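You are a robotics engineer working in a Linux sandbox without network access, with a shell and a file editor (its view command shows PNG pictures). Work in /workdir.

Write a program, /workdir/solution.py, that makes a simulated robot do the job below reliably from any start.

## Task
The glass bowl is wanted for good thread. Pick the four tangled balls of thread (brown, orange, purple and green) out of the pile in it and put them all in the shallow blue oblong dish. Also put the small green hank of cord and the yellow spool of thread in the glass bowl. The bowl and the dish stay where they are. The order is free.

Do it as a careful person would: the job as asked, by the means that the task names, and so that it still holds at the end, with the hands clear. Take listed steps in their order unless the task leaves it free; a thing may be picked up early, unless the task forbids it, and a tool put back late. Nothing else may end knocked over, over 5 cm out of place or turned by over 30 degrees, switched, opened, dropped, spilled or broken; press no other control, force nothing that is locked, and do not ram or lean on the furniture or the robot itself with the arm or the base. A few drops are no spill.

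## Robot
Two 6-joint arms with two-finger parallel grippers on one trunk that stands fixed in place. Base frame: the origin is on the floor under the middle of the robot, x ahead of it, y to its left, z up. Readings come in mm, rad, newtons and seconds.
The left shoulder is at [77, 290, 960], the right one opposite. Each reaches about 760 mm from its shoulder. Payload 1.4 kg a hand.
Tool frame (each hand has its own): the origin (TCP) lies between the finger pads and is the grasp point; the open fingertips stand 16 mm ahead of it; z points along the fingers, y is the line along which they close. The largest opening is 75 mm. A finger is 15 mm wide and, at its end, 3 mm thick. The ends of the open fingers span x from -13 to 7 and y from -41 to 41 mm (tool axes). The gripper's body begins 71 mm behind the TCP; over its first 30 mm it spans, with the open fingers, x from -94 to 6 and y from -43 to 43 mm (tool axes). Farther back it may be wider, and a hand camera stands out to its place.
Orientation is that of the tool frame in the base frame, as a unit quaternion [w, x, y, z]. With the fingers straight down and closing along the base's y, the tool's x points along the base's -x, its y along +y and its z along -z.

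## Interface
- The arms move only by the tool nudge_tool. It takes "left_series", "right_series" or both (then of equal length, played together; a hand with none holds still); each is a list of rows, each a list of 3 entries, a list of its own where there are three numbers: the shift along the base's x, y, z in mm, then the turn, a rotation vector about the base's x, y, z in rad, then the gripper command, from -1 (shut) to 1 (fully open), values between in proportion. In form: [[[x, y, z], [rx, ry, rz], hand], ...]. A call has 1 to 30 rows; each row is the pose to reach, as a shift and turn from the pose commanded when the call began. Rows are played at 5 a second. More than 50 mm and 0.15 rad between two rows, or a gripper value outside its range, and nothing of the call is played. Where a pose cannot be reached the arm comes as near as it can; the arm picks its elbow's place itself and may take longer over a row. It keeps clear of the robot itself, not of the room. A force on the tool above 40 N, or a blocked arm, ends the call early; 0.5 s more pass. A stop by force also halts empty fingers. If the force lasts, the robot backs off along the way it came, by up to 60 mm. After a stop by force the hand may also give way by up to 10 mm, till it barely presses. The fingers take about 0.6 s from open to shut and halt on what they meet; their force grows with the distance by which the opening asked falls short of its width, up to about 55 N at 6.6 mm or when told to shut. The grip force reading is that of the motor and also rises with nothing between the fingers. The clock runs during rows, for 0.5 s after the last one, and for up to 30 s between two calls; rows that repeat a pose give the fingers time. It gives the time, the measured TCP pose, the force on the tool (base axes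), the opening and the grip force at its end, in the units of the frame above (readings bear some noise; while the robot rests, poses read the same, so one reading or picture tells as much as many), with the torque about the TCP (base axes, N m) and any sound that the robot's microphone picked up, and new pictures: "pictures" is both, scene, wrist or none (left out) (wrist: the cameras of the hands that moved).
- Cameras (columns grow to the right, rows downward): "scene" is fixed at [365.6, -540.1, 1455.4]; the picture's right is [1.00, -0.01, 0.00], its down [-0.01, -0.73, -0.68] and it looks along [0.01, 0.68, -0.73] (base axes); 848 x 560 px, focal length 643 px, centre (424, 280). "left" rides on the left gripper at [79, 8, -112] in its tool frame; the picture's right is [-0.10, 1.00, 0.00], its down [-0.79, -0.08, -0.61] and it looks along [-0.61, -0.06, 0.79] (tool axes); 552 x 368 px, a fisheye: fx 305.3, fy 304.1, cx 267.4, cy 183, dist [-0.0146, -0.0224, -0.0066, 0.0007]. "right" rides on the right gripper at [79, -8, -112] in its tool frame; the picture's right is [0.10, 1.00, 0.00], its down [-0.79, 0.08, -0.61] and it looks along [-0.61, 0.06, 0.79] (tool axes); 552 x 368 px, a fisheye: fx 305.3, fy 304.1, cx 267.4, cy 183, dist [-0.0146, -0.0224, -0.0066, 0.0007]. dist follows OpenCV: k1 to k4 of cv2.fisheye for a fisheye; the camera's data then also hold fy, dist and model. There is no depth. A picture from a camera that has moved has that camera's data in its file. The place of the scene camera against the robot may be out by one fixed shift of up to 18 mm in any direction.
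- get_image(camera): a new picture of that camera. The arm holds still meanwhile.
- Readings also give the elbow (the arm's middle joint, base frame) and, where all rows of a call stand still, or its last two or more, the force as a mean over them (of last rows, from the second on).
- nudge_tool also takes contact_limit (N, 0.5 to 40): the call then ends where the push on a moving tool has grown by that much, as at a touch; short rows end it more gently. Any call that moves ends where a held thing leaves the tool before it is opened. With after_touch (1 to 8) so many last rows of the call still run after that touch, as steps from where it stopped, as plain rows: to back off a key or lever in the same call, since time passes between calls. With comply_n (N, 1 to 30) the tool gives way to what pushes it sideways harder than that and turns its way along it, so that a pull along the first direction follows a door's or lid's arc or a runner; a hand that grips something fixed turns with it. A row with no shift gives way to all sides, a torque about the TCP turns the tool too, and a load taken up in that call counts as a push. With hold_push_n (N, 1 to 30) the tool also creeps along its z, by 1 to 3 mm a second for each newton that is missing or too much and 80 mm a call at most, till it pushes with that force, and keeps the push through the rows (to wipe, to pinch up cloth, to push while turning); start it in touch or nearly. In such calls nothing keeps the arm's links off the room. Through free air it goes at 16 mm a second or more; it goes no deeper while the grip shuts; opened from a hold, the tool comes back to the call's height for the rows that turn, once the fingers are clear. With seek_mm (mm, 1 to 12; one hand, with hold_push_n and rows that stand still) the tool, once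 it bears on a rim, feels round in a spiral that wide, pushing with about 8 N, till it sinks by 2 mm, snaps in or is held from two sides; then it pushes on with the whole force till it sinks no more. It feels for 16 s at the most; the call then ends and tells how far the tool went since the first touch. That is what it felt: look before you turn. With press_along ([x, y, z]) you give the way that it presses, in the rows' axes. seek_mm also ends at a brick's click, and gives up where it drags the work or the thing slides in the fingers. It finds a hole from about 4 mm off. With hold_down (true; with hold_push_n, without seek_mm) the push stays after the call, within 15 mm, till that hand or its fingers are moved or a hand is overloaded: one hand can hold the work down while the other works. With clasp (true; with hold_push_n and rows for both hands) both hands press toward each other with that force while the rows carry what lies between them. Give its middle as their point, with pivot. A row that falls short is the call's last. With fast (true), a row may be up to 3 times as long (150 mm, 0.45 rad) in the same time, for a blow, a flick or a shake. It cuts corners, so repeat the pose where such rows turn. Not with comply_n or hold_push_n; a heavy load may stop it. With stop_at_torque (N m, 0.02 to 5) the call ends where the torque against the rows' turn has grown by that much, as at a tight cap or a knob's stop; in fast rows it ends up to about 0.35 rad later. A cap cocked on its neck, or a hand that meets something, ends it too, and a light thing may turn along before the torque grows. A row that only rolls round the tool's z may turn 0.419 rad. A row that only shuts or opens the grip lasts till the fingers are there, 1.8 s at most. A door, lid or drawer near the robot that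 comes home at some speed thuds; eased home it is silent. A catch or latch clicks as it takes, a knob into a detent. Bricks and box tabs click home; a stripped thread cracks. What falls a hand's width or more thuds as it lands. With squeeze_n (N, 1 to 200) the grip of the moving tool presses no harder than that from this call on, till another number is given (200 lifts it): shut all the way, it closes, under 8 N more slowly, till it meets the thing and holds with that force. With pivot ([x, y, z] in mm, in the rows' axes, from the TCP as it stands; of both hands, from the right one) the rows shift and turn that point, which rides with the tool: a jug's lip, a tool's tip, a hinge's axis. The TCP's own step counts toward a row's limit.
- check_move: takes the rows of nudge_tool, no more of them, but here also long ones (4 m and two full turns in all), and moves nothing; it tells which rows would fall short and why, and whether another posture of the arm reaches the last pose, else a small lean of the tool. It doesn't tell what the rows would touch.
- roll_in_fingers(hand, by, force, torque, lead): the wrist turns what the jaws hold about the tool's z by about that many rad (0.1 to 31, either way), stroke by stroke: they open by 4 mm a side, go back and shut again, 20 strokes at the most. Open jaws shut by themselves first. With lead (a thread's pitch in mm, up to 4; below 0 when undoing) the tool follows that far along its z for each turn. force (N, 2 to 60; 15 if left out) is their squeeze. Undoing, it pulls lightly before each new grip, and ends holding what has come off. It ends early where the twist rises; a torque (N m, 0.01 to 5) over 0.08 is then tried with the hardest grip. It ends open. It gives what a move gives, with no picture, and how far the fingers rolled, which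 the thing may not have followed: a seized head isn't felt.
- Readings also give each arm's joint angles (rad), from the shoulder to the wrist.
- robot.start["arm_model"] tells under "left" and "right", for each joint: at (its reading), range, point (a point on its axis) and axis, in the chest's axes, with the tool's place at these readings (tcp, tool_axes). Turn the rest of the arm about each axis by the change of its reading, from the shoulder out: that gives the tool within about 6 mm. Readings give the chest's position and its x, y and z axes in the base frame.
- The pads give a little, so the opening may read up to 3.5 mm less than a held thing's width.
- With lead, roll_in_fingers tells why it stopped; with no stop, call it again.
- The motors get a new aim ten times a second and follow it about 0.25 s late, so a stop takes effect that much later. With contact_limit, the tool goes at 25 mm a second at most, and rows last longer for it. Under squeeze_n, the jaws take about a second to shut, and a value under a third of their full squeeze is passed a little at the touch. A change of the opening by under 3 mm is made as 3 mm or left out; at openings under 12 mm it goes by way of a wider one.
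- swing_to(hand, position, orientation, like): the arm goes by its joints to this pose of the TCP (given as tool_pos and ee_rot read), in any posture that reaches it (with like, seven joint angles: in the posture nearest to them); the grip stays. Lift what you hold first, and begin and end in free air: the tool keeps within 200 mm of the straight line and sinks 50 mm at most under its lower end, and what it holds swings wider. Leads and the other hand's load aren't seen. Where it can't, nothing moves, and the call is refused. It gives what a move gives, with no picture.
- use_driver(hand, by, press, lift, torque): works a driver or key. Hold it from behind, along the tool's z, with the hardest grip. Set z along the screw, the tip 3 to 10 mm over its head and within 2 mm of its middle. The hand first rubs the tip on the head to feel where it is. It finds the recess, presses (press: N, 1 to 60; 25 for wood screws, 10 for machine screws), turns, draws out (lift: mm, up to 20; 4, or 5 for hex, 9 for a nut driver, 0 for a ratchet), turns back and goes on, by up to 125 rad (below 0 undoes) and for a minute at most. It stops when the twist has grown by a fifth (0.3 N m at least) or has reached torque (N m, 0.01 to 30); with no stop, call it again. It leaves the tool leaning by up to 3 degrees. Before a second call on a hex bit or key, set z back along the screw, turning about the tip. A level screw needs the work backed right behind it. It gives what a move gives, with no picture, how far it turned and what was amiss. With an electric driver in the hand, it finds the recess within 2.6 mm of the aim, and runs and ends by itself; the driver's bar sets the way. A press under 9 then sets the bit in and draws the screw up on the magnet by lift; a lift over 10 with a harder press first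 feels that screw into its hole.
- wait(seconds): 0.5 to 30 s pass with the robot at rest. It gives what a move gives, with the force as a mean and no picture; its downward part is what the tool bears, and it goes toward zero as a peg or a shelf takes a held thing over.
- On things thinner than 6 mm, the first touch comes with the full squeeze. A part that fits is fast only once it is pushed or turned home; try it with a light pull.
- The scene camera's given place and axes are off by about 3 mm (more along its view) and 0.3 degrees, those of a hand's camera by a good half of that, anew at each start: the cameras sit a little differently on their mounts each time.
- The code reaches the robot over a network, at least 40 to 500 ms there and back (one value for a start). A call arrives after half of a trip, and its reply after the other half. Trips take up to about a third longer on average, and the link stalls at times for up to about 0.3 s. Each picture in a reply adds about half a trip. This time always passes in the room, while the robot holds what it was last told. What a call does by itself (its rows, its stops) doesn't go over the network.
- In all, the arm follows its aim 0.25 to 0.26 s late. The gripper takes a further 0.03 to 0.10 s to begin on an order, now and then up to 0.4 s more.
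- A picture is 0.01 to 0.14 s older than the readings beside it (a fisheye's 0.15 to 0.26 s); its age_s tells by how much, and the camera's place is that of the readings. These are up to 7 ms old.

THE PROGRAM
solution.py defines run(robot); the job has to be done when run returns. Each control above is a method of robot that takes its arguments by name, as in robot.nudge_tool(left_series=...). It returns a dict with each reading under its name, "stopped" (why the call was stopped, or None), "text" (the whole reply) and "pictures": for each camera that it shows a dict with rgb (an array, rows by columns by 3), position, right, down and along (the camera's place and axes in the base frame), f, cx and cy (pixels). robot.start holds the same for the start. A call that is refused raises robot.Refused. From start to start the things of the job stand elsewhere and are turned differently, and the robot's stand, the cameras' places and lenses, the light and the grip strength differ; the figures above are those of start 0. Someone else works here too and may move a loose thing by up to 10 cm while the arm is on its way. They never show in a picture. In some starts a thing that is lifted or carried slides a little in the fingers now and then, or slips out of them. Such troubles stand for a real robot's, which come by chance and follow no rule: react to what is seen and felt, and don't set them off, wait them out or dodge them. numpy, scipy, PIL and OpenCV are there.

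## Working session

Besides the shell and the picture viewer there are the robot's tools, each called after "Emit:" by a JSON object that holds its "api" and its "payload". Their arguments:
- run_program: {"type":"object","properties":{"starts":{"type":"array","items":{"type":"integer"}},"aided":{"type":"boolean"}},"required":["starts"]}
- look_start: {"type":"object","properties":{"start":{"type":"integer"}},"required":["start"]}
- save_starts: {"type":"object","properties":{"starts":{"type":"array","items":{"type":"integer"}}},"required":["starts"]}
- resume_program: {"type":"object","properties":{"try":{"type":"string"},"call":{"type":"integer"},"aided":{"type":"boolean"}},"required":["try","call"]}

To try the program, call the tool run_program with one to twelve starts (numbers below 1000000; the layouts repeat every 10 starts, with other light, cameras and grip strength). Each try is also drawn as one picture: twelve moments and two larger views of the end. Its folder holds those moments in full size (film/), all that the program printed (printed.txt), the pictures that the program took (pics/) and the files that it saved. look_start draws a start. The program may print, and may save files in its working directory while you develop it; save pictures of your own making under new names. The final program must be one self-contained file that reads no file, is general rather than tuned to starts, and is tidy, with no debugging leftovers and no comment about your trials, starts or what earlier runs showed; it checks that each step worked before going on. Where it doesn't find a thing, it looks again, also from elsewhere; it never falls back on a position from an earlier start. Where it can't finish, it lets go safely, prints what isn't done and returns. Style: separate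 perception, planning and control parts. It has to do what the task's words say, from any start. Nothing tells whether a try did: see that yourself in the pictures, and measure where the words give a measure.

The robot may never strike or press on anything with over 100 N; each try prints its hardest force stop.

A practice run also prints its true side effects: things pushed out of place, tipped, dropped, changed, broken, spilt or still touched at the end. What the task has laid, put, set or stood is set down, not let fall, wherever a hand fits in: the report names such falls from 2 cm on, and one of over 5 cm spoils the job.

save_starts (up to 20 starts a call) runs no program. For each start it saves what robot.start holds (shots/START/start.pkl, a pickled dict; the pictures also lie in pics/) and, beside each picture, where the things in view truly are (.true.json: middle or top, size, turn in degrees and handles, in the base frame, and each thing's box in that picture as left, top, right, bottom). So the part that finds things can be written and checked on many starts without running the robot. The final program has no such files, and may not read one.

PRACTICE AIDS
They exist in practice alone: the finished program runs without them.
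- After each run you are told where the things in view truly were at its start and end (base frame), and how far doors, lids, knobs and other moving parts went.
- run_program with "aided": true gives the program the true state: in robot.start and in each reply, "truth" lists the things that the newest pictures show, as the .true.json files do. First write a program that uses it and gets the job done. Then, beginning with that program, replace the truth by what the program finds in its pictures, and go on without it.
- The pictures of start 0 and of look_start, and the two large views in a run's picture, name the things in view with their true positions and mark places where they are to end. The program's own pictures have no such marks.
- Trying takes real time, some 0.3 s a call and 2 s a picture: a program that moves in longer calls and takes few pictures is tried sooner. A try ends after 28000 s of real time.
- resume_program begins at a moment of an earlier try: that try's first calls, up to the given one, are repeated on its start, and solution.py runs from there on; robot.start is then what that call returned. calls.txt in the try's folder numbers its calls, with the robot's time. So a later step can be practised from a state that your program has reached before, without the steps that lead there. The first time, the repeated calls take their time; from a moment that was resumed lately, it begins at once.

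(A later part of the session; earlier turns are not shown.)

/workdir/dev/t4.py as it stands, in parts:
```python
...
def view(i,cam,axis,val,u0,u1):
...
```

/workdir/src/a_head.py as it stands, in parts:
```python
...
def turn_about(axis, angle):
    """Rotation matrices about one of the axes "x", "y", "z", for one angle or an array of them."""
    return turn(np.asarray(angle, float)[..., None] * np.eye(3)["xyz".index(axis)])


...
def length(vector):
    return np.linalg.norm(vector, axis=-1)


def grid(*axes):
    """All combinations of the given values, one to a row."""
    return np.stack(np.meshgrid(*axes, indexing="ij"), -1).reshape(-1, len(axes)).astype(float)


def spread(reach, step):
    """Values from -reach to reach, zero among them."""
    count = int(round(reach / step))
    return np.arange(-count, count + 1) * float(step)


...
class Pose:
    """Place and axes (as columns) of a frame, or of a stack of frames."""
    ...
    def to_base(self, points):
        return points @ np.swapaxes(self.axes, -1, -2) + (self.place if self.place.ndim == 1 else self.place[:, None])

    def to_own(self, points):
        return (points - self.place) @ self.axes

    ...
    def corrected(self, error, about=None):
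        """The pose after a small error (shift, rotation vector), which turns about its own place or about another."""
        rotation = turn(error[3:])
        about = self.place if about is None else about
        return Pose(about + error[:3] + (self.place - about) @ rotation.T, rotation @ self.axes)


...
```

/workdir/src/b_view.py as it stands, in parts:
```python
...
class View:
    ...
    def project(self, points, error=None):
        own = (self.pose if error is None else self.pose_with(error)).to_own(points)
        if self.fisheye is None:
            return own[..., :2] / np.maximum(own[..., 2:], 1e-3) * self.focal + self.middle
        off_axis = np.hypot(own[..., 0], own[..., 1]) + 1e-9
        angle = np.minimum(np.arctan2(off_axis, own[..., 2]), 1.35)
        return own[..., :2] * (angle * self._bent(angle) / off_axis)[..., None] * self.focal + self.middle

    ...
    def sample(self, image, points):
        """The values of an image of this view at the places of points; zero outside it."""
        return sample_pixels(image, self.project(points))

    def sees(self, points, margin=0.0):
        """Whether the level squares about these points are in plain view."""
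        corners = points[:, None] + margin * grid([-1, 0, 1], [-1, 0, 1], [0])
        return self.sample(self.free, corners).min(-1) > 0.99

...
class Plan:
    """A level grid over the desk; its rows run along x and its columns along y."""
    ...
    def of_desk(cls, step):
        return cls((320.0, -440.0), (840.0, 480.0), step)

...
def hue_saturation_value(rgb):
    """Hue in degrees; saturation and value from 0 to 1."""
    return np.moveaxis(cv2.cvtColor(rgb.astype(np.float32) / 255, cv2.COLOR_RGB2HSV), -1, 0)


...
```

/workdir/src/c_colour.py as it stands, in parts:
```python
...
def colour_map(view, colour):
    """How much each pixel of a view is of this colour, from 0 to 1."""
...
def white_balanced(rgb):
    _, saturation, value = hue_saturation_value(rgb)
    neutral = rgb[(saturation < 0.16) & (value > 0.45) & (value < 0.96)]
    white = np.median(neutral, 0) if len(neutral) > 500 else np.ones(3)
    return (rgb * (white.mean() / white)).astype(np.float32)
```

View /workdir/dev/w.png

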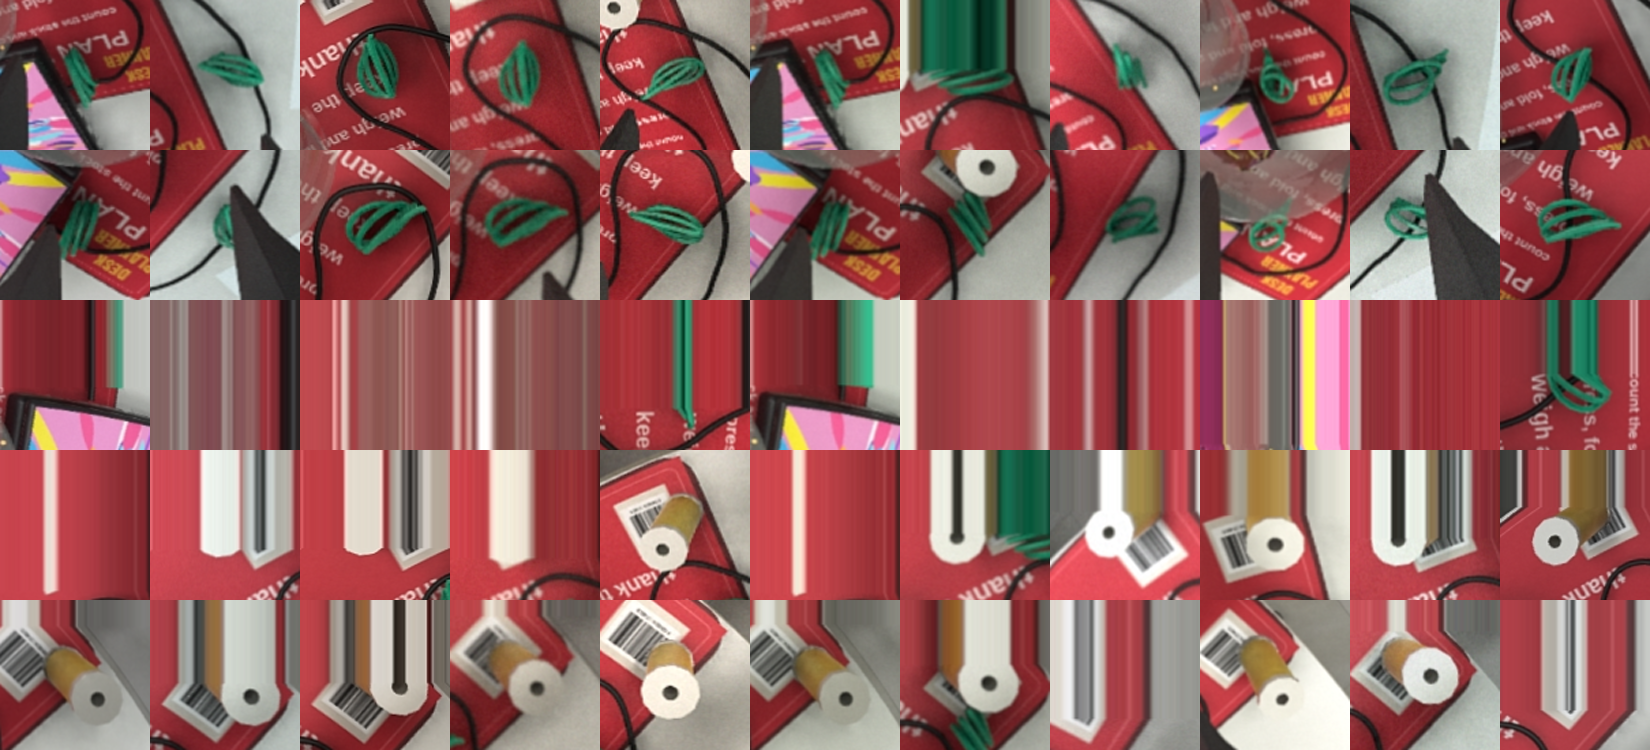

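```bash
cd /workdir; cat > src/c_things.py <<'E'


# ----------------------------------------------------------------------------------------------------------------------
# Perception: the things
# ----------------------------------------------------------------------------------------------------------------------

BALL_COLOURS = ("brown", "orange", "purple", "green")
LOOSE_COLOURS = BALL_COLOURS + ("teal", "yellow")


def rings(radii, heights, count=24):
    angles = np.linspace(0, 2 * np.pi, count, endpoint=False)
    return np.array([[r * np.cos(a), r * np.sin(a), z] for r, z in zip(radii, heights) for a in angles])


def lying(yaw):
    """Axes whose z is level and has this heading."""
    return turn_about("z", yaw) @ turn_about("y", np.pi / 2)


class Evidence:
    """What a view says for (1) and against (-1) a colour, pixel by pixel; 0 where something else may be in front."""

    def __init__(self, view, colour, gap_px):
        disc = cv2.getStructuringElement(cv2.MORPH_ELLIPSE, (2 * gap_px + 1,) * 2)
        own = cv2.morphologyEx(colour_map(view, colour) * view.free, cv2.MORPH_CLOSE, disc)
        in_front = np.max([colour_map(view, other) for other in LOOSE_COLOURS if other != colour], 0)
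        against = (1 - own) * (1 - in_front) * view.free
        self.view = view
        self.image = np.dstack([own - against, own + against])
        self.sums = np.cumsum(self.image, 1) - self.image / 2

    @classmethod
    def of(cls, view, colour, gap, distance):
        """The evidence after gaps of so many mm in the colour of a thing at this distance are closed."""
        key = (colour, int(np.clip(round(gap / 2 * view.focal[0] / distance), 0, 16)))
        if key not in view.colours:
            view.colours[key] = cls(view, *key)
        return view.colours[key]

    def within(self, points):
        """Over the convex outline of these points: the evidence's sum, the pixels that tell, and all pixels."""
        corners = cv2.convexHull(self.view.project(points).astype(np.float32))[:, 0]
        edges = np.roll(corners, -1, 0) - corners
        along = corners[:, None] + edges[:, None] * np.float32([[0.125], [0.375], [0.625], [0.875]])
        area = edges[:, 1] @ along[..., 0].mean(1)
        along[..., 0] = np.clip(along[..., 0], 0, self.sums.shape[1] - 1)
        return np.append(edges[:, 1] @ cv2.remap(self.sums, along, None, cv2.INTER_LINEAR).mean(1), area) * np.sign(area)


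class Thing:
    """Something of a known convex shape and colour. It is found by laying its outline over several pictures."""
    gap = 3.0  # the widest gap in its colour
    doubt = np.array([20.0, 20.0, 20.0, 0.0, 0.0, 0.0])  # of a rough guess at its pose; 0 for what cannot change

    def __init__(self, name, colour, surface, radius):
        self.name, self.colour, self.surface, self.radius = name, colour, surface, radius
        self.pose = None
        self.views = []  # that show it where it is now

    def attitudes(self):
        """The ways in which it may rest."""
        return [np.eye(3)]

    def depth(self, axes):
        """How far its lowest point lies under its middle."""
        return -(self.surface @ axes[2]).min()

    def tally(self, view, pose, near):
        evidence = Evidence.of(view, self.colour, self.gap, length(near - view.pose.place))
        return evidence.within(pose.to_base(self.surface))

    def agreement(self, view, pose):
        """How well a view bears a pose out, from -1 to 1, and the share of the outline that it has a say on."""
        if view.pose.to_own(pose.place)[2] < 30:
            return 0.0, 0.0
        total, telling, area = self.tally(view, pose, pose.place)
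        return total / max(telling, 1.0), telling / max(area, 1.0)

    def support(self, views, pose):
        """The agreement of all views together, which is less if they show little of the place."""
        agreement, shown = np.transpose([self.agreement(view, pose) for view in views])
        return agreement @ shown / (shown.sum() + 0.3)

    def fit(self, views, guess, doubt=None):
        """The pose near a guess that the views bear out best."""
        doubt = self.doubt if doubt is None else doubt
        views = [view for view in views if self.agreement(view, guess)[1] > 0.05]
        weights = [(0.5 if view.tool is None else 1.0) / self.tally(view, guess, guess.place)[2] for view in views]
        free = np.flatnonzero(doubt)
        steps = np.minimum(doubt, [5, 5, 5, 0.2, 0.2, 0.2])[free]

        def pose_at(values):
            return guess.corrected(np.eye(6)[:, free] @ (values * steps))

        def cost(values):
            pose = pose_at(values)
            found = sum(weight * self.tally(view, pose, guess.place)[0] for view, weight in zip(views, weights))
            return 0.035 * np.sum((values * steps / doubt[free]) ** 2) - found * self.radius / 17.5

        best = np.zeros(len(free))
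        for size in (1.0, -0.4):
            simplex = best + size * np.vstack([np.zeros(len(free)), np.eye(len(free))])
            best = optimize.minimize(cost, best, method="Nelder-Mead",
                                     options={"initial_simplex": simplex, "xatol": 0.04, "fatol": 1e-3}).x
        return pose_at(best)

    def likely_places(self, views, heights, allowed, count=3):
        """Where on the desk, at any of these heights, the views agree on a patch of its colour and size."""
        plan = Plan.of_desk(3.0)
        scores = []
        for height in heights:
            points = plan.points(height)
            total = sum(view.sample(Evidence.of(view, self.colour, self.gap, view.pose.place[2] - heights[0] + 50).image,
                                    points) for view in views)
            inner, outer = (cv2.GaussianBlur(total, (0, 0), share * self.radius / plan.step) for share in (0.5, 1.3))
            scores.append((inner[..., 0] + inner[..., 1] - 0.5 * (outer[..., 0] + outer[..., 1])) / (inner[..., 1] + 0.5))
        best = np.max(scores, 0) * allowed(plan.xy)
        places = []
        for _ in range(count):
            cell = np.unravel_index(best.argmax(), best.shape)
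            if best[cell] > 0.15:
                places.append(np.append(plan.xy[cell], heights[np.argmax(np.array(scores)[:, cell[0], cell[1]])]))
                best[length(plan.xy - plan.xy[cell]) < 2 * self.radius] = 0
        return places

    def search(self, views, desk_height, allowed):
        """The best pose anywhere on the desk, with its support."""
        found = [(-1.0, None)]
        for place in self.likely_places(views, desk_height + np.arange(12.0, 65.0, 8.0), allowed):
            guesses = [Pose(place, axes) for axes in self.attitudes()]
            pose = self.fit(views, max(guesses, key=lambda guess: self.support(views, guess)))
            if -8 < pose.place[2] - self.depth(pose.axes) - desk_height < 60:
                found.append((self.support(views, pose), pose))
        return max(found, key=lambda entry: entry[0])


class Ball(Thing):
    gap = 5.0

    def __init__(self, colour):
        latitudes = np.linspace(-np.pi / 2, np.pi / 2, 11)
        super().__init__(f"{colour} ball", colour, 17.5 * rings(np.cos(latitudes), np.sin(latitudes), 16), 17.5)


class Hank(Thing):
    gap = 12.0
    doubt = np.array([20.0, 20.0, 20.0, 0.6, 0.6, 0.6])

    def __init__(self):
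        latitudes = np.linspace(-np.pi / 2, np.pi / 2, 11)
        super().__init__("hank", "teal", rings(12.5 * np.cos(latitudes), 24 * np.sin(latitudes), 12), 14.0)

    def attitudes(self):
        return lying(np.radians(np.arange(0, 180, 20)))


class Spool(Thing):
    gap = 4.0
    doubt = np.array([20.0, 20.0, 20.0, 0.15, 0.15, 0.15])

    def __init__(self):
        super().__init__("spool", "yellow", rings([13.7, 13.7], [-27.5, 27.5]), 14.0)

    def attitudes(self):
        return [np.eye(3), *lying(np.radians(np.arange(0, 180, 15)))]

    def tally(self, view, pose, near):
        """Its side is yellow, and the end that faces the camera is white."""
        whole = super().tally(view, pose, near)
        ends = self.surface[self.surface[:, 2] * pose.to_own(view.pose.place)[2] > 27.5 ** 2]
        if len(ends) == 0:
            return whole
        end, distance = pose.to_base(ends), length(near - view.pose.place)
        return (whole - Evidence.of(view, self.colour, self.gap, distance).within(end)
                + Evidence.of(view, "white", 8.0, distance).within(end) * [0.5, 0.5, 1.0])


class Dish(Thing):
    HALF_SIZE = np.array([100.0, 50.0])
    HEIGHT, FLOOR = 15.0, 3.0
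    gap = 6.0
    doubt = np.array([20.0, 20.0, 0.0, 0.0, 0.0, 0.2])

    def __init__(self):
        corner = rings([12.0, 12.0], [-self.HEIGHT / 2, self.HEIGHT / 2], 16) + 1e-6
        surface = corner + np.sign(corner) * [*(self.HALF_SIZE - 12), 0]
        sides = grid(spread(80, 20), [-50, 50], [-self.HEIGHT / 2, self.HEIGHT / 2])
        super().__init__("dish", "blue", np.vstack([surface, sides]), 50.0)

    def tally(self, view, pose, near):
        return super().tally(view, pose, near)

    def search(self, views, desk_height, allowed):
        found = [(-1.0, None)]
        for place in self.likely_places(views, [desk_height + self.HEIGHT / 2], allowed, 1):
            guesses = [Pose(place, axes) for axes in turn_about("z", np.radians(np.arange(0, 180, 15)))]
            pose = self.fit(views, max(guesses, key=lambda guess: self.support(views, guess)))
            found.append((self.support(views, pose), pose))
        return max(found, key=lambda entry: entry[0])
E
cat > dev/t13.py <<'E'
exec(open('/workdir/dev/lib.py').read())
C=pickle.load(open('dev/cache.pkl','rb'))
for M,V,T in C:
    things={c:Ball(c) for c in BALL_COLOURS}; things.update({'cord hank':Hank(),'thread spool':Spool(),'washing tablet dish':Dish()})
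    out={}
    for k,t in things.items():
        t0=time.time(); s,p=t.search(V[:7],M.height,lambda xy:1.0); out[k]=(s,p,time.time()-t0)
    off=np.median([p.place-T[k]['centre'] for k,(s,p,_) in out.items() if p is not None],0)
    print('off',off,'mat',round(M.height-742,1))
    for k,(s,p,dt) in out.items():
        if p is None: print('  ',k,'none'); continue
        ax=p.axes[:,0 if 'dish' in k else 2]
        print('   %-8s %.2f'%(k[-8:],s),p.place-T[k]['centre']-off,'yaw %.0f/%s el %.0f'%(np.degrees(np.arctan2(ax[1],ax[0]))%180,T[k].get('yaw',0)%180,np.degrees(np.arcsin(ax[2]))) if k not in BALL_COLOURS else '','%.1fs'%dt, ' '.join('%.1f/%.1f'%things[k].agreement(v,p) for v in V))
    for v in V: v.colours={}
E
python dev/t13.py
```

```text
off [0.9 4.2 1. ] mat -0.3
   brown    0.52 [-1.6  1.3  1.7]  0.6s 0.5/1.0 0.3/0.9 0.5/1.0 -0.0/0.4 0.6/0.9 0.8/0.8 0.8/1.0 0.5/1.0
   orange   0.48 [-1.5  0.   3.8]  0.3s 0.2/0.9 0.8/1.0 0.9/1.0 0.8/1.0 0.0/0.7 1.2/0.0 -0.2/0.5 -0.3/0.5
   purple   0.28 [ 3.4  1.5 -2.8]  0.3s 0.6/1.0 -0.8/0.3 -1.0/0.2 0.1/0.9 0.6/1.0 0.2/0.7 0.6/0.9 0.6/1.0
   green    0.48 [-0.3 -1.4  1.4]  0.3s -0.4/0.5 0.4/1.0 0.7/1.0 0.2/0.8 0.7/0.9 2.5/0.1 0.7/1.0 0.7/0.8
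   ord hank 0.43 [ 1.4 -1.   0. ] yaw 4/11.0 el 21 0.5s 0.4/1.0 3.2/-0.0 0.6/1.0 0.1/-0.0 0.4/1.0 0.7/0.8 -1.0/0.1 0.0/0.0
   ad spool 0.01 [  3.3  -3.2 -16.7] yaw 117/80.0 el -1 0.8s 0.3/0.8 0.2/0.8 0.0/0.0 -1.0/0.0 0.0/0.0 -0.4/0.9 0.0/0.0 0.0/0.7
   let dish 0.77 [ 0.  11.4 -1.9] yaw 93/90.0 el 0 0.2s 0.8/1.0 0.8/1.0 0.7/0.9 1.7/0.5 0.5/0.7 0.0/0.0 0.7/0.6 0.4/0.6
off [-0.3  6.4 -3.8] mat -3.3
   brown    0.56 [-1.8  0.4  4.3]  0.5s 0.4/0.9 0.3/0.9 0.7/1.0 0.2/0.4 0.6/0.9 0.8/1.0 0.7/1.0 0.7/1.0
   orange   0.49 [-1.6  0.   5.8]  0.3s -0.1/0.5 0.9/1.0 0.9/1.0 0.8/1.0 0.1/0.7 0.8/0.3 -0.4/0.5 0.4/0.7
   purple   0.28 [ 3.7  1.9 -0.7]  0.3s 0.5/1.0 -0.9/0.3 -1.0/0.2 0.2/0.9 0.6/1.0 0.1/0.6 0.6/0.9 0.6/0.9
   green    0.58 [-0.4 -0.4  3. ]  0.3s 0.6/0.9 0.4/0.9 0.8/1.0 0.2/0.7 0.7/0.9 1.0/0.4 0.7/0.9 0.6/0.8
   ord hank 0.74 [ 3.2  1.4 -3.6] yaw 43/20.0 el -13 0.5s 0.7/1.0 0.8/0.9 0.9/1.0 0.0/-0.0 0.7/1.0 0.9/0.4 0.0/0.0 0.0/0.0
   ad spool -0.33 [ 213.3 -239.5   -4.4] yaw 138/20.0 el 14 1.0s 0.0/0.9 -0.9/0.9 0.0/0.7 -0.1/0.7 -0.3/0.4 -0.7/0.7 -0.4/0.1 -0.3/0.8
   let dish 0.96 [ 0.  -3.3  0. ] yaw 90/90.0 el 0 0.2s 1.2/0.9 1.1/0.9 0.9/0.9 1.1/0.6 0.8/0.7 0.0/0.0 0.9/0.6 0.8/0.5
off [-2.5  3.3  4.1] mat 2.1
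   brown    0.58 [-2.3  2.2  0.4]  0.5s 0.5/0.9 0.4/1.0 0.7/1.0 0.3/0.3 0.6/0.9 0.8/0.9 0.8/1.0 0.7/1.0
   orange   0.45 [-1.6  1.6  2.6]  0.3s 0.1/0.9 0.7/1.0 0.9/1.0 0.8/1.0 0.1/0.6 0.4/0.2 -0.4/0.5 0.2/0.6
   purple   0.28 [ 2.7  3.3 -3.8]  0.3s 0.5/1.0 -0.3/0.6 -1.0/0.2 0.1/0.8 0.5/1.0 0.2/0.7 0.6/0.9 0.6/1.0
   green    0.48 [-0.4 -0.   0. ]  0.2s -0.1/0.6 0.5/0.9 0.7/0.9 0.1/0.6 0.6/0.9 0.8/0.3 0.7/1.0 0.6/0.8
   ord hank -0.63 [ 221.  -326.6   22.6] yaw 163/139.0 el 19 0.5s 0.0/0.0 0.1/-0.0 -0.0/0.0 -1.0/0.5 0.0/-0.0 0.0/0.0 -0.1/0.0 -1.0/0.9
   ad spool -0.34 [ 211.9 -232.2   -2.8] yaw 140/82.0 el 3 0.8s -0.9/1.0 -0.9/1.0 0.1/0.8 0.1/0.6 0.1/0.5 -0.1/0.8 -0.7/0.0 -0.7/0.8
   let dish 0.89 [ 0.   0.  -2.6] yaw 89/90.0 el 0 0.2s 0.9/1.0 1.1/0.9 0.9/0.8 1.2/0.6 0.8/0.7 0.0/0.0 0.8/0.6 0.8/0.5
off [ 0.2 -0.8  0.2] mat 0.7
   brown    0.57 [-0.8  0.6  3.3]  0.5s 0.5/1.0 0.4/1.0 0.7/1.0 0.2/0.5 0.6/0.9 0.8/1.0 0.8/0.9 0.7/1.0
   orange   0.58 [-0.8 -0.9  5. ]  0.3s 0.5/0.8 0.9/1.0 0.9/1.0 0.8/1.0 0.1/0.6 1.0/0.1 -0.3/0.4 -0.2/0.5
   purple   0.25 [ 4.5  0.  -0.2]  0.3s 0.5/1.0 -0.5/0.6 -1.0/0.2 0.0/0.9 0.6/0.9 0.2/0.7 0.6/0.9 0.6/1.0
   green    0.47 [ 0.  -2.5  2.7]  0.3s -0.3/0.6 0.4/1.0 0.8/1.0 0.1/0.6 0.7/0.9 1.5/0.2 0.6/1.0 0.7/0.8
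   ord hank 0.50 [-0.2 -3.1 -0.7] yaw 150/132.0 el 9 0.5s 0.6/1.0 -0.4/1.0 92.6/0.0 -0.1/0.0 0.7/1.0 0.7/1.0 0.0/0.0 0.0/0.0
   ad spool 0.56 [ 0.4  0.8 -0.5] yaw 85/174.0 el 84 1.0s 0.6/0.8 0.7/0.8 0.0/0.0 -1.0/0.0 1.2/0.0 0.6/0.6 0.0/0.0 0.8/0.6
   let dish 0.71 [ 1.6 14.   0. ] yaw 95/90.0 el 0 0.2s 0.8/1.0 0.8/1.0 0.7/0.9 1.4/0.5 0.4/0.8 0.0/0.0 0.7/0.6 0.3/0.6
off [ 1.6 -0.3  1. ] mat 0.1
   brown    0.37 [-2.   0.4  0. ]  0.5s 0.1/0.9 0.2/-0.0 0.4/0.4 0.4/1.0 0.5/0.9 0.6/0.9 0.3/0.4 0.9/1.0
   orange   0.39 [-3.4  0.   1.7]  0.3s -0.7/0.6 0.5/0.2 0.9/1.0 0.9/1.0 0.3/0.6 0.6/0.9 -0.2/0.6 -0.7/0.5
   purple   0.37 [1.2 1.5 0.2]  0.3s 0.6/1.0 -0.3/0.0 -0.4/0.3 0.0/0.8 0.5/1.0 0.3/0.7 0.8/0.8 0.6/0.9
   green    0.58 [-1.6 -0.8  1.6]  0.2s 0.5/0.9 0.1/-0.0 0.7/1.0 0.4/0.9 0.6/0.9 0.8/0.9 0.6/1.0 0.6/0.9
   ord hank 0.46 [ 0.5  0.2 -3.4] yaw 89/77.0 el -24 0.6s 0.7/1.0 0.0/0.0 0.4/1.0 -1.0/0.0 0.4/1.0 0.6/1.0 -0.1/0.1 0.0/0.0
   ad spool -0.23 [ 0.  -1.6 -1.7] yaw 2/156.0 el 87 1.0s 0.2/0.8 0.5/0.9 1.3/0.4 61.0/-0.0 0.4/0.7 0.4/0.7 1.0/0.0 0.3/0.6
   let dish 0.80 [ 1.  -1.6 -1.5] yaw 91/90.0 el 0 0.2s 0.9/1.0 0.9/1.0 0.8/0.5 1.0/0.4 0.7/0.8 0.0/0.0 0.8/0.7 0.8/0.6
off [1.7 4.8 0.6] mat 0.1
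   brown    0.55 [-1.8  0.6  1.3]  0.5s 0.4/1.0 0.3/0.9 0.6/0.9 -0.1/0.3 0.7/0.9 0.9/0.9 0.8/1.0 0.7/1.0
   orange   0.62 [-2.5 -0.6  5.1]  0.3s 0.9/0.9 0.8/1.0 0.9/1.0 0.8/0.9 0.1/0.6 0.5/0.1 -0.2/0.5 -0.3/0.6
   purple   0.21 [2.5 0.6 0. ]  0.3s 0.1/0.8 -0.9/0.3 -1.0/0.2 0.1/0.8 0.6/0.9 0.2/0.6 0.7/0.9 0.7/0.9
   green    0.57 [ 0.  -1.1  1.8]  0.3s 0.6/0.9 0.4/0.9 0.8/1.0 0.1/0.6 0.7/0.9 2.0/0.1 0.7/0.9 0.7/0.8
   ord hank 0.29 [-0.4 -0.1 -0.1] yaw 10/11.0 el 3 0.5s -0.5/0.9 -1.0/0.0 0.6/1.0 -0.0/0.0 0.3/1.0 0.8/0.9 -0.2/0.0 0.0/0.0
   ad spool 0.22 [  2.7   0.  -18.5] yaw 94/80.0 el 4 0.8s 0.6/0.8 0.6/0.8 0.0/0.0 3.1/-0.0 0.0/0.0 -0.3/0.9 0.0/0.0 -0.0/0.6
   let dish 0.79 [ 3.2  7.  -1. ] yaw 96/90.0 el 0 0.2s 0.9/1.0 0.8/1.0 0.8/0.9 1.5/0.5 0.5/0.7 0.0/0.0 0.7/0.6 0.5/0.6
off [-2.  -1.3  1.6] mat 2.1
   brown    0.56 [-0.1  1.   3.1]  0.5s 0.4/1.0 0.4/0.6 0.6/1.0 0.5/0.6 0.5/0.9 0.8/0.9 0.8/1.0 0.6/1.0
   orange   0.58 [-1.6 -0.7  4.4]  0.3s 0.7/0.7 0.9/0.9 0.9/1.0 0.9/1.0 0.1/0.7 1.2/0.0 -0.4/0.5 -0.3/0.5
   purple   0.31 [ 3.9  0.  -0. ]  0.3s 0.6/1.0 -1.0/0.1 -1.0/0.2 0.1/0.9 0.6/0.9 0.2/0.7 0.6/0.9 0.6/1.0
   green    0.47 [-0.  -1.1  2.4]  0.2s -0.2/0.6 0.4/1.0 0.8/1.0 0.3/0.9 0.7/0.9 1.6/0.1 0.7/1.0 0.7/0.8
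   ord hank 0.27 [ 1.5  1.8 -1.6] yaw 71/74.0 el -34 0.4s 0.2/1.0 -0.3/0.9 0.0/0.0 0.0/0.0 1.0/0.7 0.4/1.0 0.0/0.0 0.5/0.2
   ad spool -0.10 [ 212.1 -234.9   -5.7] yaw 144/89.0 el 7 1.1s 0.0/0.9 0.0/0.9 0.5/0.7 0.1/0.9 -0.7/0.6 -0.8/0.8 0.0/-0.0 -0.3/0.8
   let dish 0.61 [ 0.  25.4  0. ] yaw 92/90.0 el 0 0.2s 0.7/1.0 0.8/0.9 0.6/1.0 1.2/0.5 0.2/0.7 0.0/0.0 0.4/0.6 0.1/0.6
off [-3.3  3.9  3. ] mat 1.2
   brown    0.45 [-0.4  1.1  0. ]  0.4s 0.4/1.0 -0.0/0.3 0.8/1.0 0.4/1.0 0.2/0.9 0.7/0.9 0.6/1.0 0.7/1.0
   orange   0.35 [-0.7  0.7  0.9]  0.3s 0.4/1.0 0.7/0.5 0.9/1.0 0.9/1.0 -0.1/0.6 -0.1/0.4 -1.0/0.5 0.1/0.5
   purple   0.43 [ 3.4  1.1 -2.4]  0.3s 0.7/1.0 -1.0/0.0 -0.6/0.3 0.1/0.9 0.7/1.0 0.6/0.8 0.6/1.0 0.6/1.0
   green    0.43 [ 0.9 -0.8  2.1]  0.2s -0.4/0.7 0.4/1.0 0.8/1.0 0.3/0.9 0.6/0.9 0.9/0.2 0.6/1.0 0.6/0.8
   ord hank 0.63 [-0.5  0.  -5.2] yaw 171/163.0 el 28 0.4s 0.7/1.0 0.8/0.4 0.9/1.0 0.1/-0.0 0.3/1.0 0.8/1.0 0.0/0.0 0.0/0.0
   ad spool -0.23 [ 221.3 -260.2    0.8] yaw 131/89.0 el -1 0.9s -0.9/0.9 -0.1/1.0 -0.1/0.6 0.0/1.0 0.5/0.1 -0.3/0.3 -0.7/0.0 -0.4/0.8
   let dish 0.83 [ 0.  -3.1 -2.4] yaw 89/90.0 el 0 0.2s 0.8/1.0 1.0/0.9 0.9/0.8 1.1/0.4 0.7/0.6 0.0/0.0 0.7/0.4 0.8/0.3
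off [ 3.4 -3.6 -1.8] mat -4.3
   brown    0.51 [ 0.   0.6 -0.4]  0.4s 0.4/0.9 0.3/0.5 0.6/1.0 0.3/0.6 0.5/0.3 0.8/1.0 0.7/1.0 0.7/1.0
   orange   0.61 [-2.1  0.   1.9]  0.3s -0.7/0.5 0.9/0.8 0.9/1.0 0.9/0.9 0.4/0.8 0.9/1.0 0.6/0.8 -0.7/0.5
   purple   0.01 [ 4.4  1.2 -2.3]  0.3s 0.5/1.0 -1.0/0.1 -1.0/0.4 0.0/0.7 0.4/0.8 -1.0/0.3 0.2/0.4 0.6/1.0
   green    0.68 [-0.  -1.6  0. ]  0.3s 0.5/0.9 0.7/1.0 0.8/1.0 0.4/0.9 0.8/1.0 0.9/1.0 1.0/0.7 0.8/0.9
   ord hank 0.17 [3.6 2.1 2.6] yaw 7/25.0 el -20 0.4s 0.6/1.0 0.5/-0.0 -0.4/1.0 -1.0/0.6 0.9/1.0 0.4/1.0 0.0/0.0 0.0/0.0
   ad spool 0.52 [-3.1 -3.6  5. ] yaw 86/152.0 el 85 0.9s -0.0/0.8 0.6/0.8 0.0/0.0 0.4/-0.0 2.2/0.2 0.7/0.7 0.0/0.0 0.1/0.6
   let dish 0.91 [ 1.9 -9.4 -2.9] yaw 91/90.0 el 0 0.2s 1.1/1.0 0.8/1.0 0.9/0.7 1.0/0.8 0.9/1.0 1.3/0.1 1.0/1.0 0.9/0.6
off [-1.  -5.9  5.6] mat 4.6
   brown    0.56 [-2.1  1.6  1.7]  0.5s 0.6/0.9 0.3/1.0 0.7/1.0 0.3/0.6 0.6/0.9 0.7/1.0 0.9/1.0 0.6/1.0
   orange   0.41 [-1.6  0.   3.9]  0.3s -0.1/0.9 0.8/1.0 0.9/1.0 0.9/1.0 -0.1/0.6 0.3/0.3 -0.6/0.5 -0.6/0.5
   purple   0.29 [ 2.7  0.9 -2.3]  0.3s 0.6/1.0 -0.6/0.5 -1.0/0.2 0.1/0.9 0.6/0.9 0.2/0.7 0.7/0.9 0.7/1.0
   green    0.49 [ 0.  -0.2  1.1]  0.2s 0.1/0.6 0.4/0.9 0.7/1.0 0.1/0.6 0.7/0.9 0.8/0.5 0.6/1.0 0.6/0.8
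   ord hank 0.72 [ 2.6 -2.3  0. ] yaw 107/136.0 el -14 0.4s 0.8/1.0 0.5/1.0 0.9/1.0 0.0/0.0 0.8/1.0 0.9/0.6 0.0/0.0 0.0/0.0
   ad spool -0.55 [ 344.6 -249.7  -10.1] yaw 127/120.0 el 4 0.9s 0.0/0.0 0.0/-0.0 0.3/0.2 -0.4/0.9 0.6/-0.0 -1.0/0.8 -0.8/0.7 72.1/-0.0
   let dish 0.58 [-2.9 29.8 -1.5] yaw 94/90.0 el 0 0.2s 0.6/1.0 0.7/0.9 0.6/0.9 1.0/0.6 0.3/0.9 0.0/0.0 0.5/0.6 0.0/0.6
off [ 0.8  0.1 -0.5] mat -1.0
   brown    0.35 [-1.1  2.   2.2]  0.4s 0.3/1.0 0.1/0.5 0.6/1.0 0.4/1.0 0.2/0.9 0.5/0.2 0.5/1.0 0.6/1.0
   orange   0.26 [-2.4  0.   4.6]  0.3s -0.2/0.9 0.8/0.5 0.9/0.9 0.9/1.0 -0.2/0.6 0.0/0.0 -0.9/0.6 -0.4/0.5
   purple   0.39 [ 2.5  0.6 -1.9]  0.3s 0.6/1.0 -1.0/0.1 -0.8/0.3 0.2/0.9 0.6/1.0 0.7/0.7 0.6/1.0 0.7/1.0
   green    0.38 [-1.8 -0.6  2.8]  0.2s -0.7/0.6 0.4/1.0 0.8/1.0 0.3/0.9 0.6/0.9 0.0/0.0 0.5/1.0 0.7/0.8
   ord hank 0.48 [ 0.  -4.1 -1.9] yaw 135/106.0 el 11 0.5s 0.3/1.0 -0.1/0.4 0.7/1.0 -0.4/0.9 0.8/1.0 0.8/1.0 1.3/0.5 0.0/0.0
   ad spool 0.04 [ 200.3 -242.6    0. ] yaw 140/90.0 el 2 0.8s -0.8/0.3 0.0/0.9 0.4/0.7 0.0/0.9 0.2/0.8 0.1/0.7 -0.0/0.0 0.0/0.8
   let dish 0.54 [ 3.3 17.2 -1. ] yaw 104/90.0 el 0 0.1s 0.6/1.0 0.6/1.0 0.6/0.8 1.1/0.3 0.1/0.5 0.0/0.0 0.5/0.5 0.2/0.5
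```

```bash
cd /workdir; cat > dev/t14.py <<'E'
exec(open('/workdir/dev/lib.py').read())
C=pickle.load(open('dev/cache.pkl','rb'))
rows=[]
for i in (3,6,9,10):
    M,V,T=C[i]
    row=[]
    for k in (0,1,2,4):
        v=V[k]; P=Plan((380,-320),(800,260),1.5); pts=P.points(M.height+10)
        row.append(v.sample(v.rgb,pts))
        hsv=hue_saturation_value(white_balanced(v.rgb))
        d=np.array(T['washing tablet dish']['centre'])
        pp=d+grid(spread(40,10),spread(90,10),[0]); ok=v.sees(pp)
        if ok.sum()>10: print(i,k,[np.percentile(v.sample(np.ascontiguousarray(c),pp[ok])*s,[2,10,50,90,98]).round(0) for c,s in zip(hsv,(1,100,100))])
    rows.append(np.hstack(row))
cv2.imwrite('dev/w.png',np.vstack(rows)[...,::-1])
E
python dev/t14.py
```

```text
3 0 [array([211., 211., 212., 214., 215.]), array([39., 42., 53., 59., 67.]), array([33., 39., 65., 67., 68.])]
3 1 [array([209., 209., 210., 212., 212.]), array([51., 52., 56., 61., 63.]), array([47., 53., 68., 71., 73.])]
3 2 [array([209., 210., 211., 212., 213.]), array([52., 53., 56., 61., 63.]), array([47., 55., 70., 75., 77.])]
3 4 [array([209., 209., 210., 212., 213.]), array([42., 56., 62., 64., 65.]), array([50., 58., 73., 76., 77.])]
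6 0 [array([211., 211., 213., 215., 216.]), array([39., 40., 52., 55., 56.]), array([50., 56., 63., 65., 66.])]
6 1 [array([208., 209., 210., 211., 212.]), array([49., 52., 56., 59., 62.]), array([50., 59., 68., 72., 73.])]
6 2 [array([209., 210., 211., 213., 214.]), array([48., 52., 56., 60., 61.]), array([49., 54., 62., 68., 69.])]
6 4 [array([209., 210., 211., 212., 215.]), array([35., 49., 62., 64., 65.]), array([46., 58., 76., 80., 81.])]
9 0 [array([210., 210., 210., 212., 213.]), array([51., 54., 59., 62., 67.]), array([56., 60., 71., 73., 74.])]
9 1 [array([209., 209., 210., 211., 212.]), array([51., 52., 55., 60., 63.]), array([52., 66., 78., 82., 83.])]
9 2 [array([209., 210., 211., 212., 212.]), array([51., 53., 55., 60., 62.]), array([51., 57., 65., 70., 72.])]
9 4 [array([208., 209., 210., 212., 225.]), array([20., 48., 62., 64., 65.]), array([32., 61., 76., 80., 81.])]
10 0 [array([209., 209., 210., 212., 213.]), array([53., 58., 63., 66., 69.]), array([39., 44., 80., 83., 84.])]
10 1 [array([210., 210., 211., 212., 213.]), array([48., 51., 55., 60., 61.]), array([44., 57., 70., 74., 77.])]
10 2 [array([210., 210., 211., 213., 214.]), array([51., 52., 56., 60., 61.]), array([42., 53., 64., 70., 71.])]
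10 4 [array([209., 209., 209., 211., 211.]), array([43., 47., 62., 64., 65.]), array([48., 50., 60., 64., 64.])]
```

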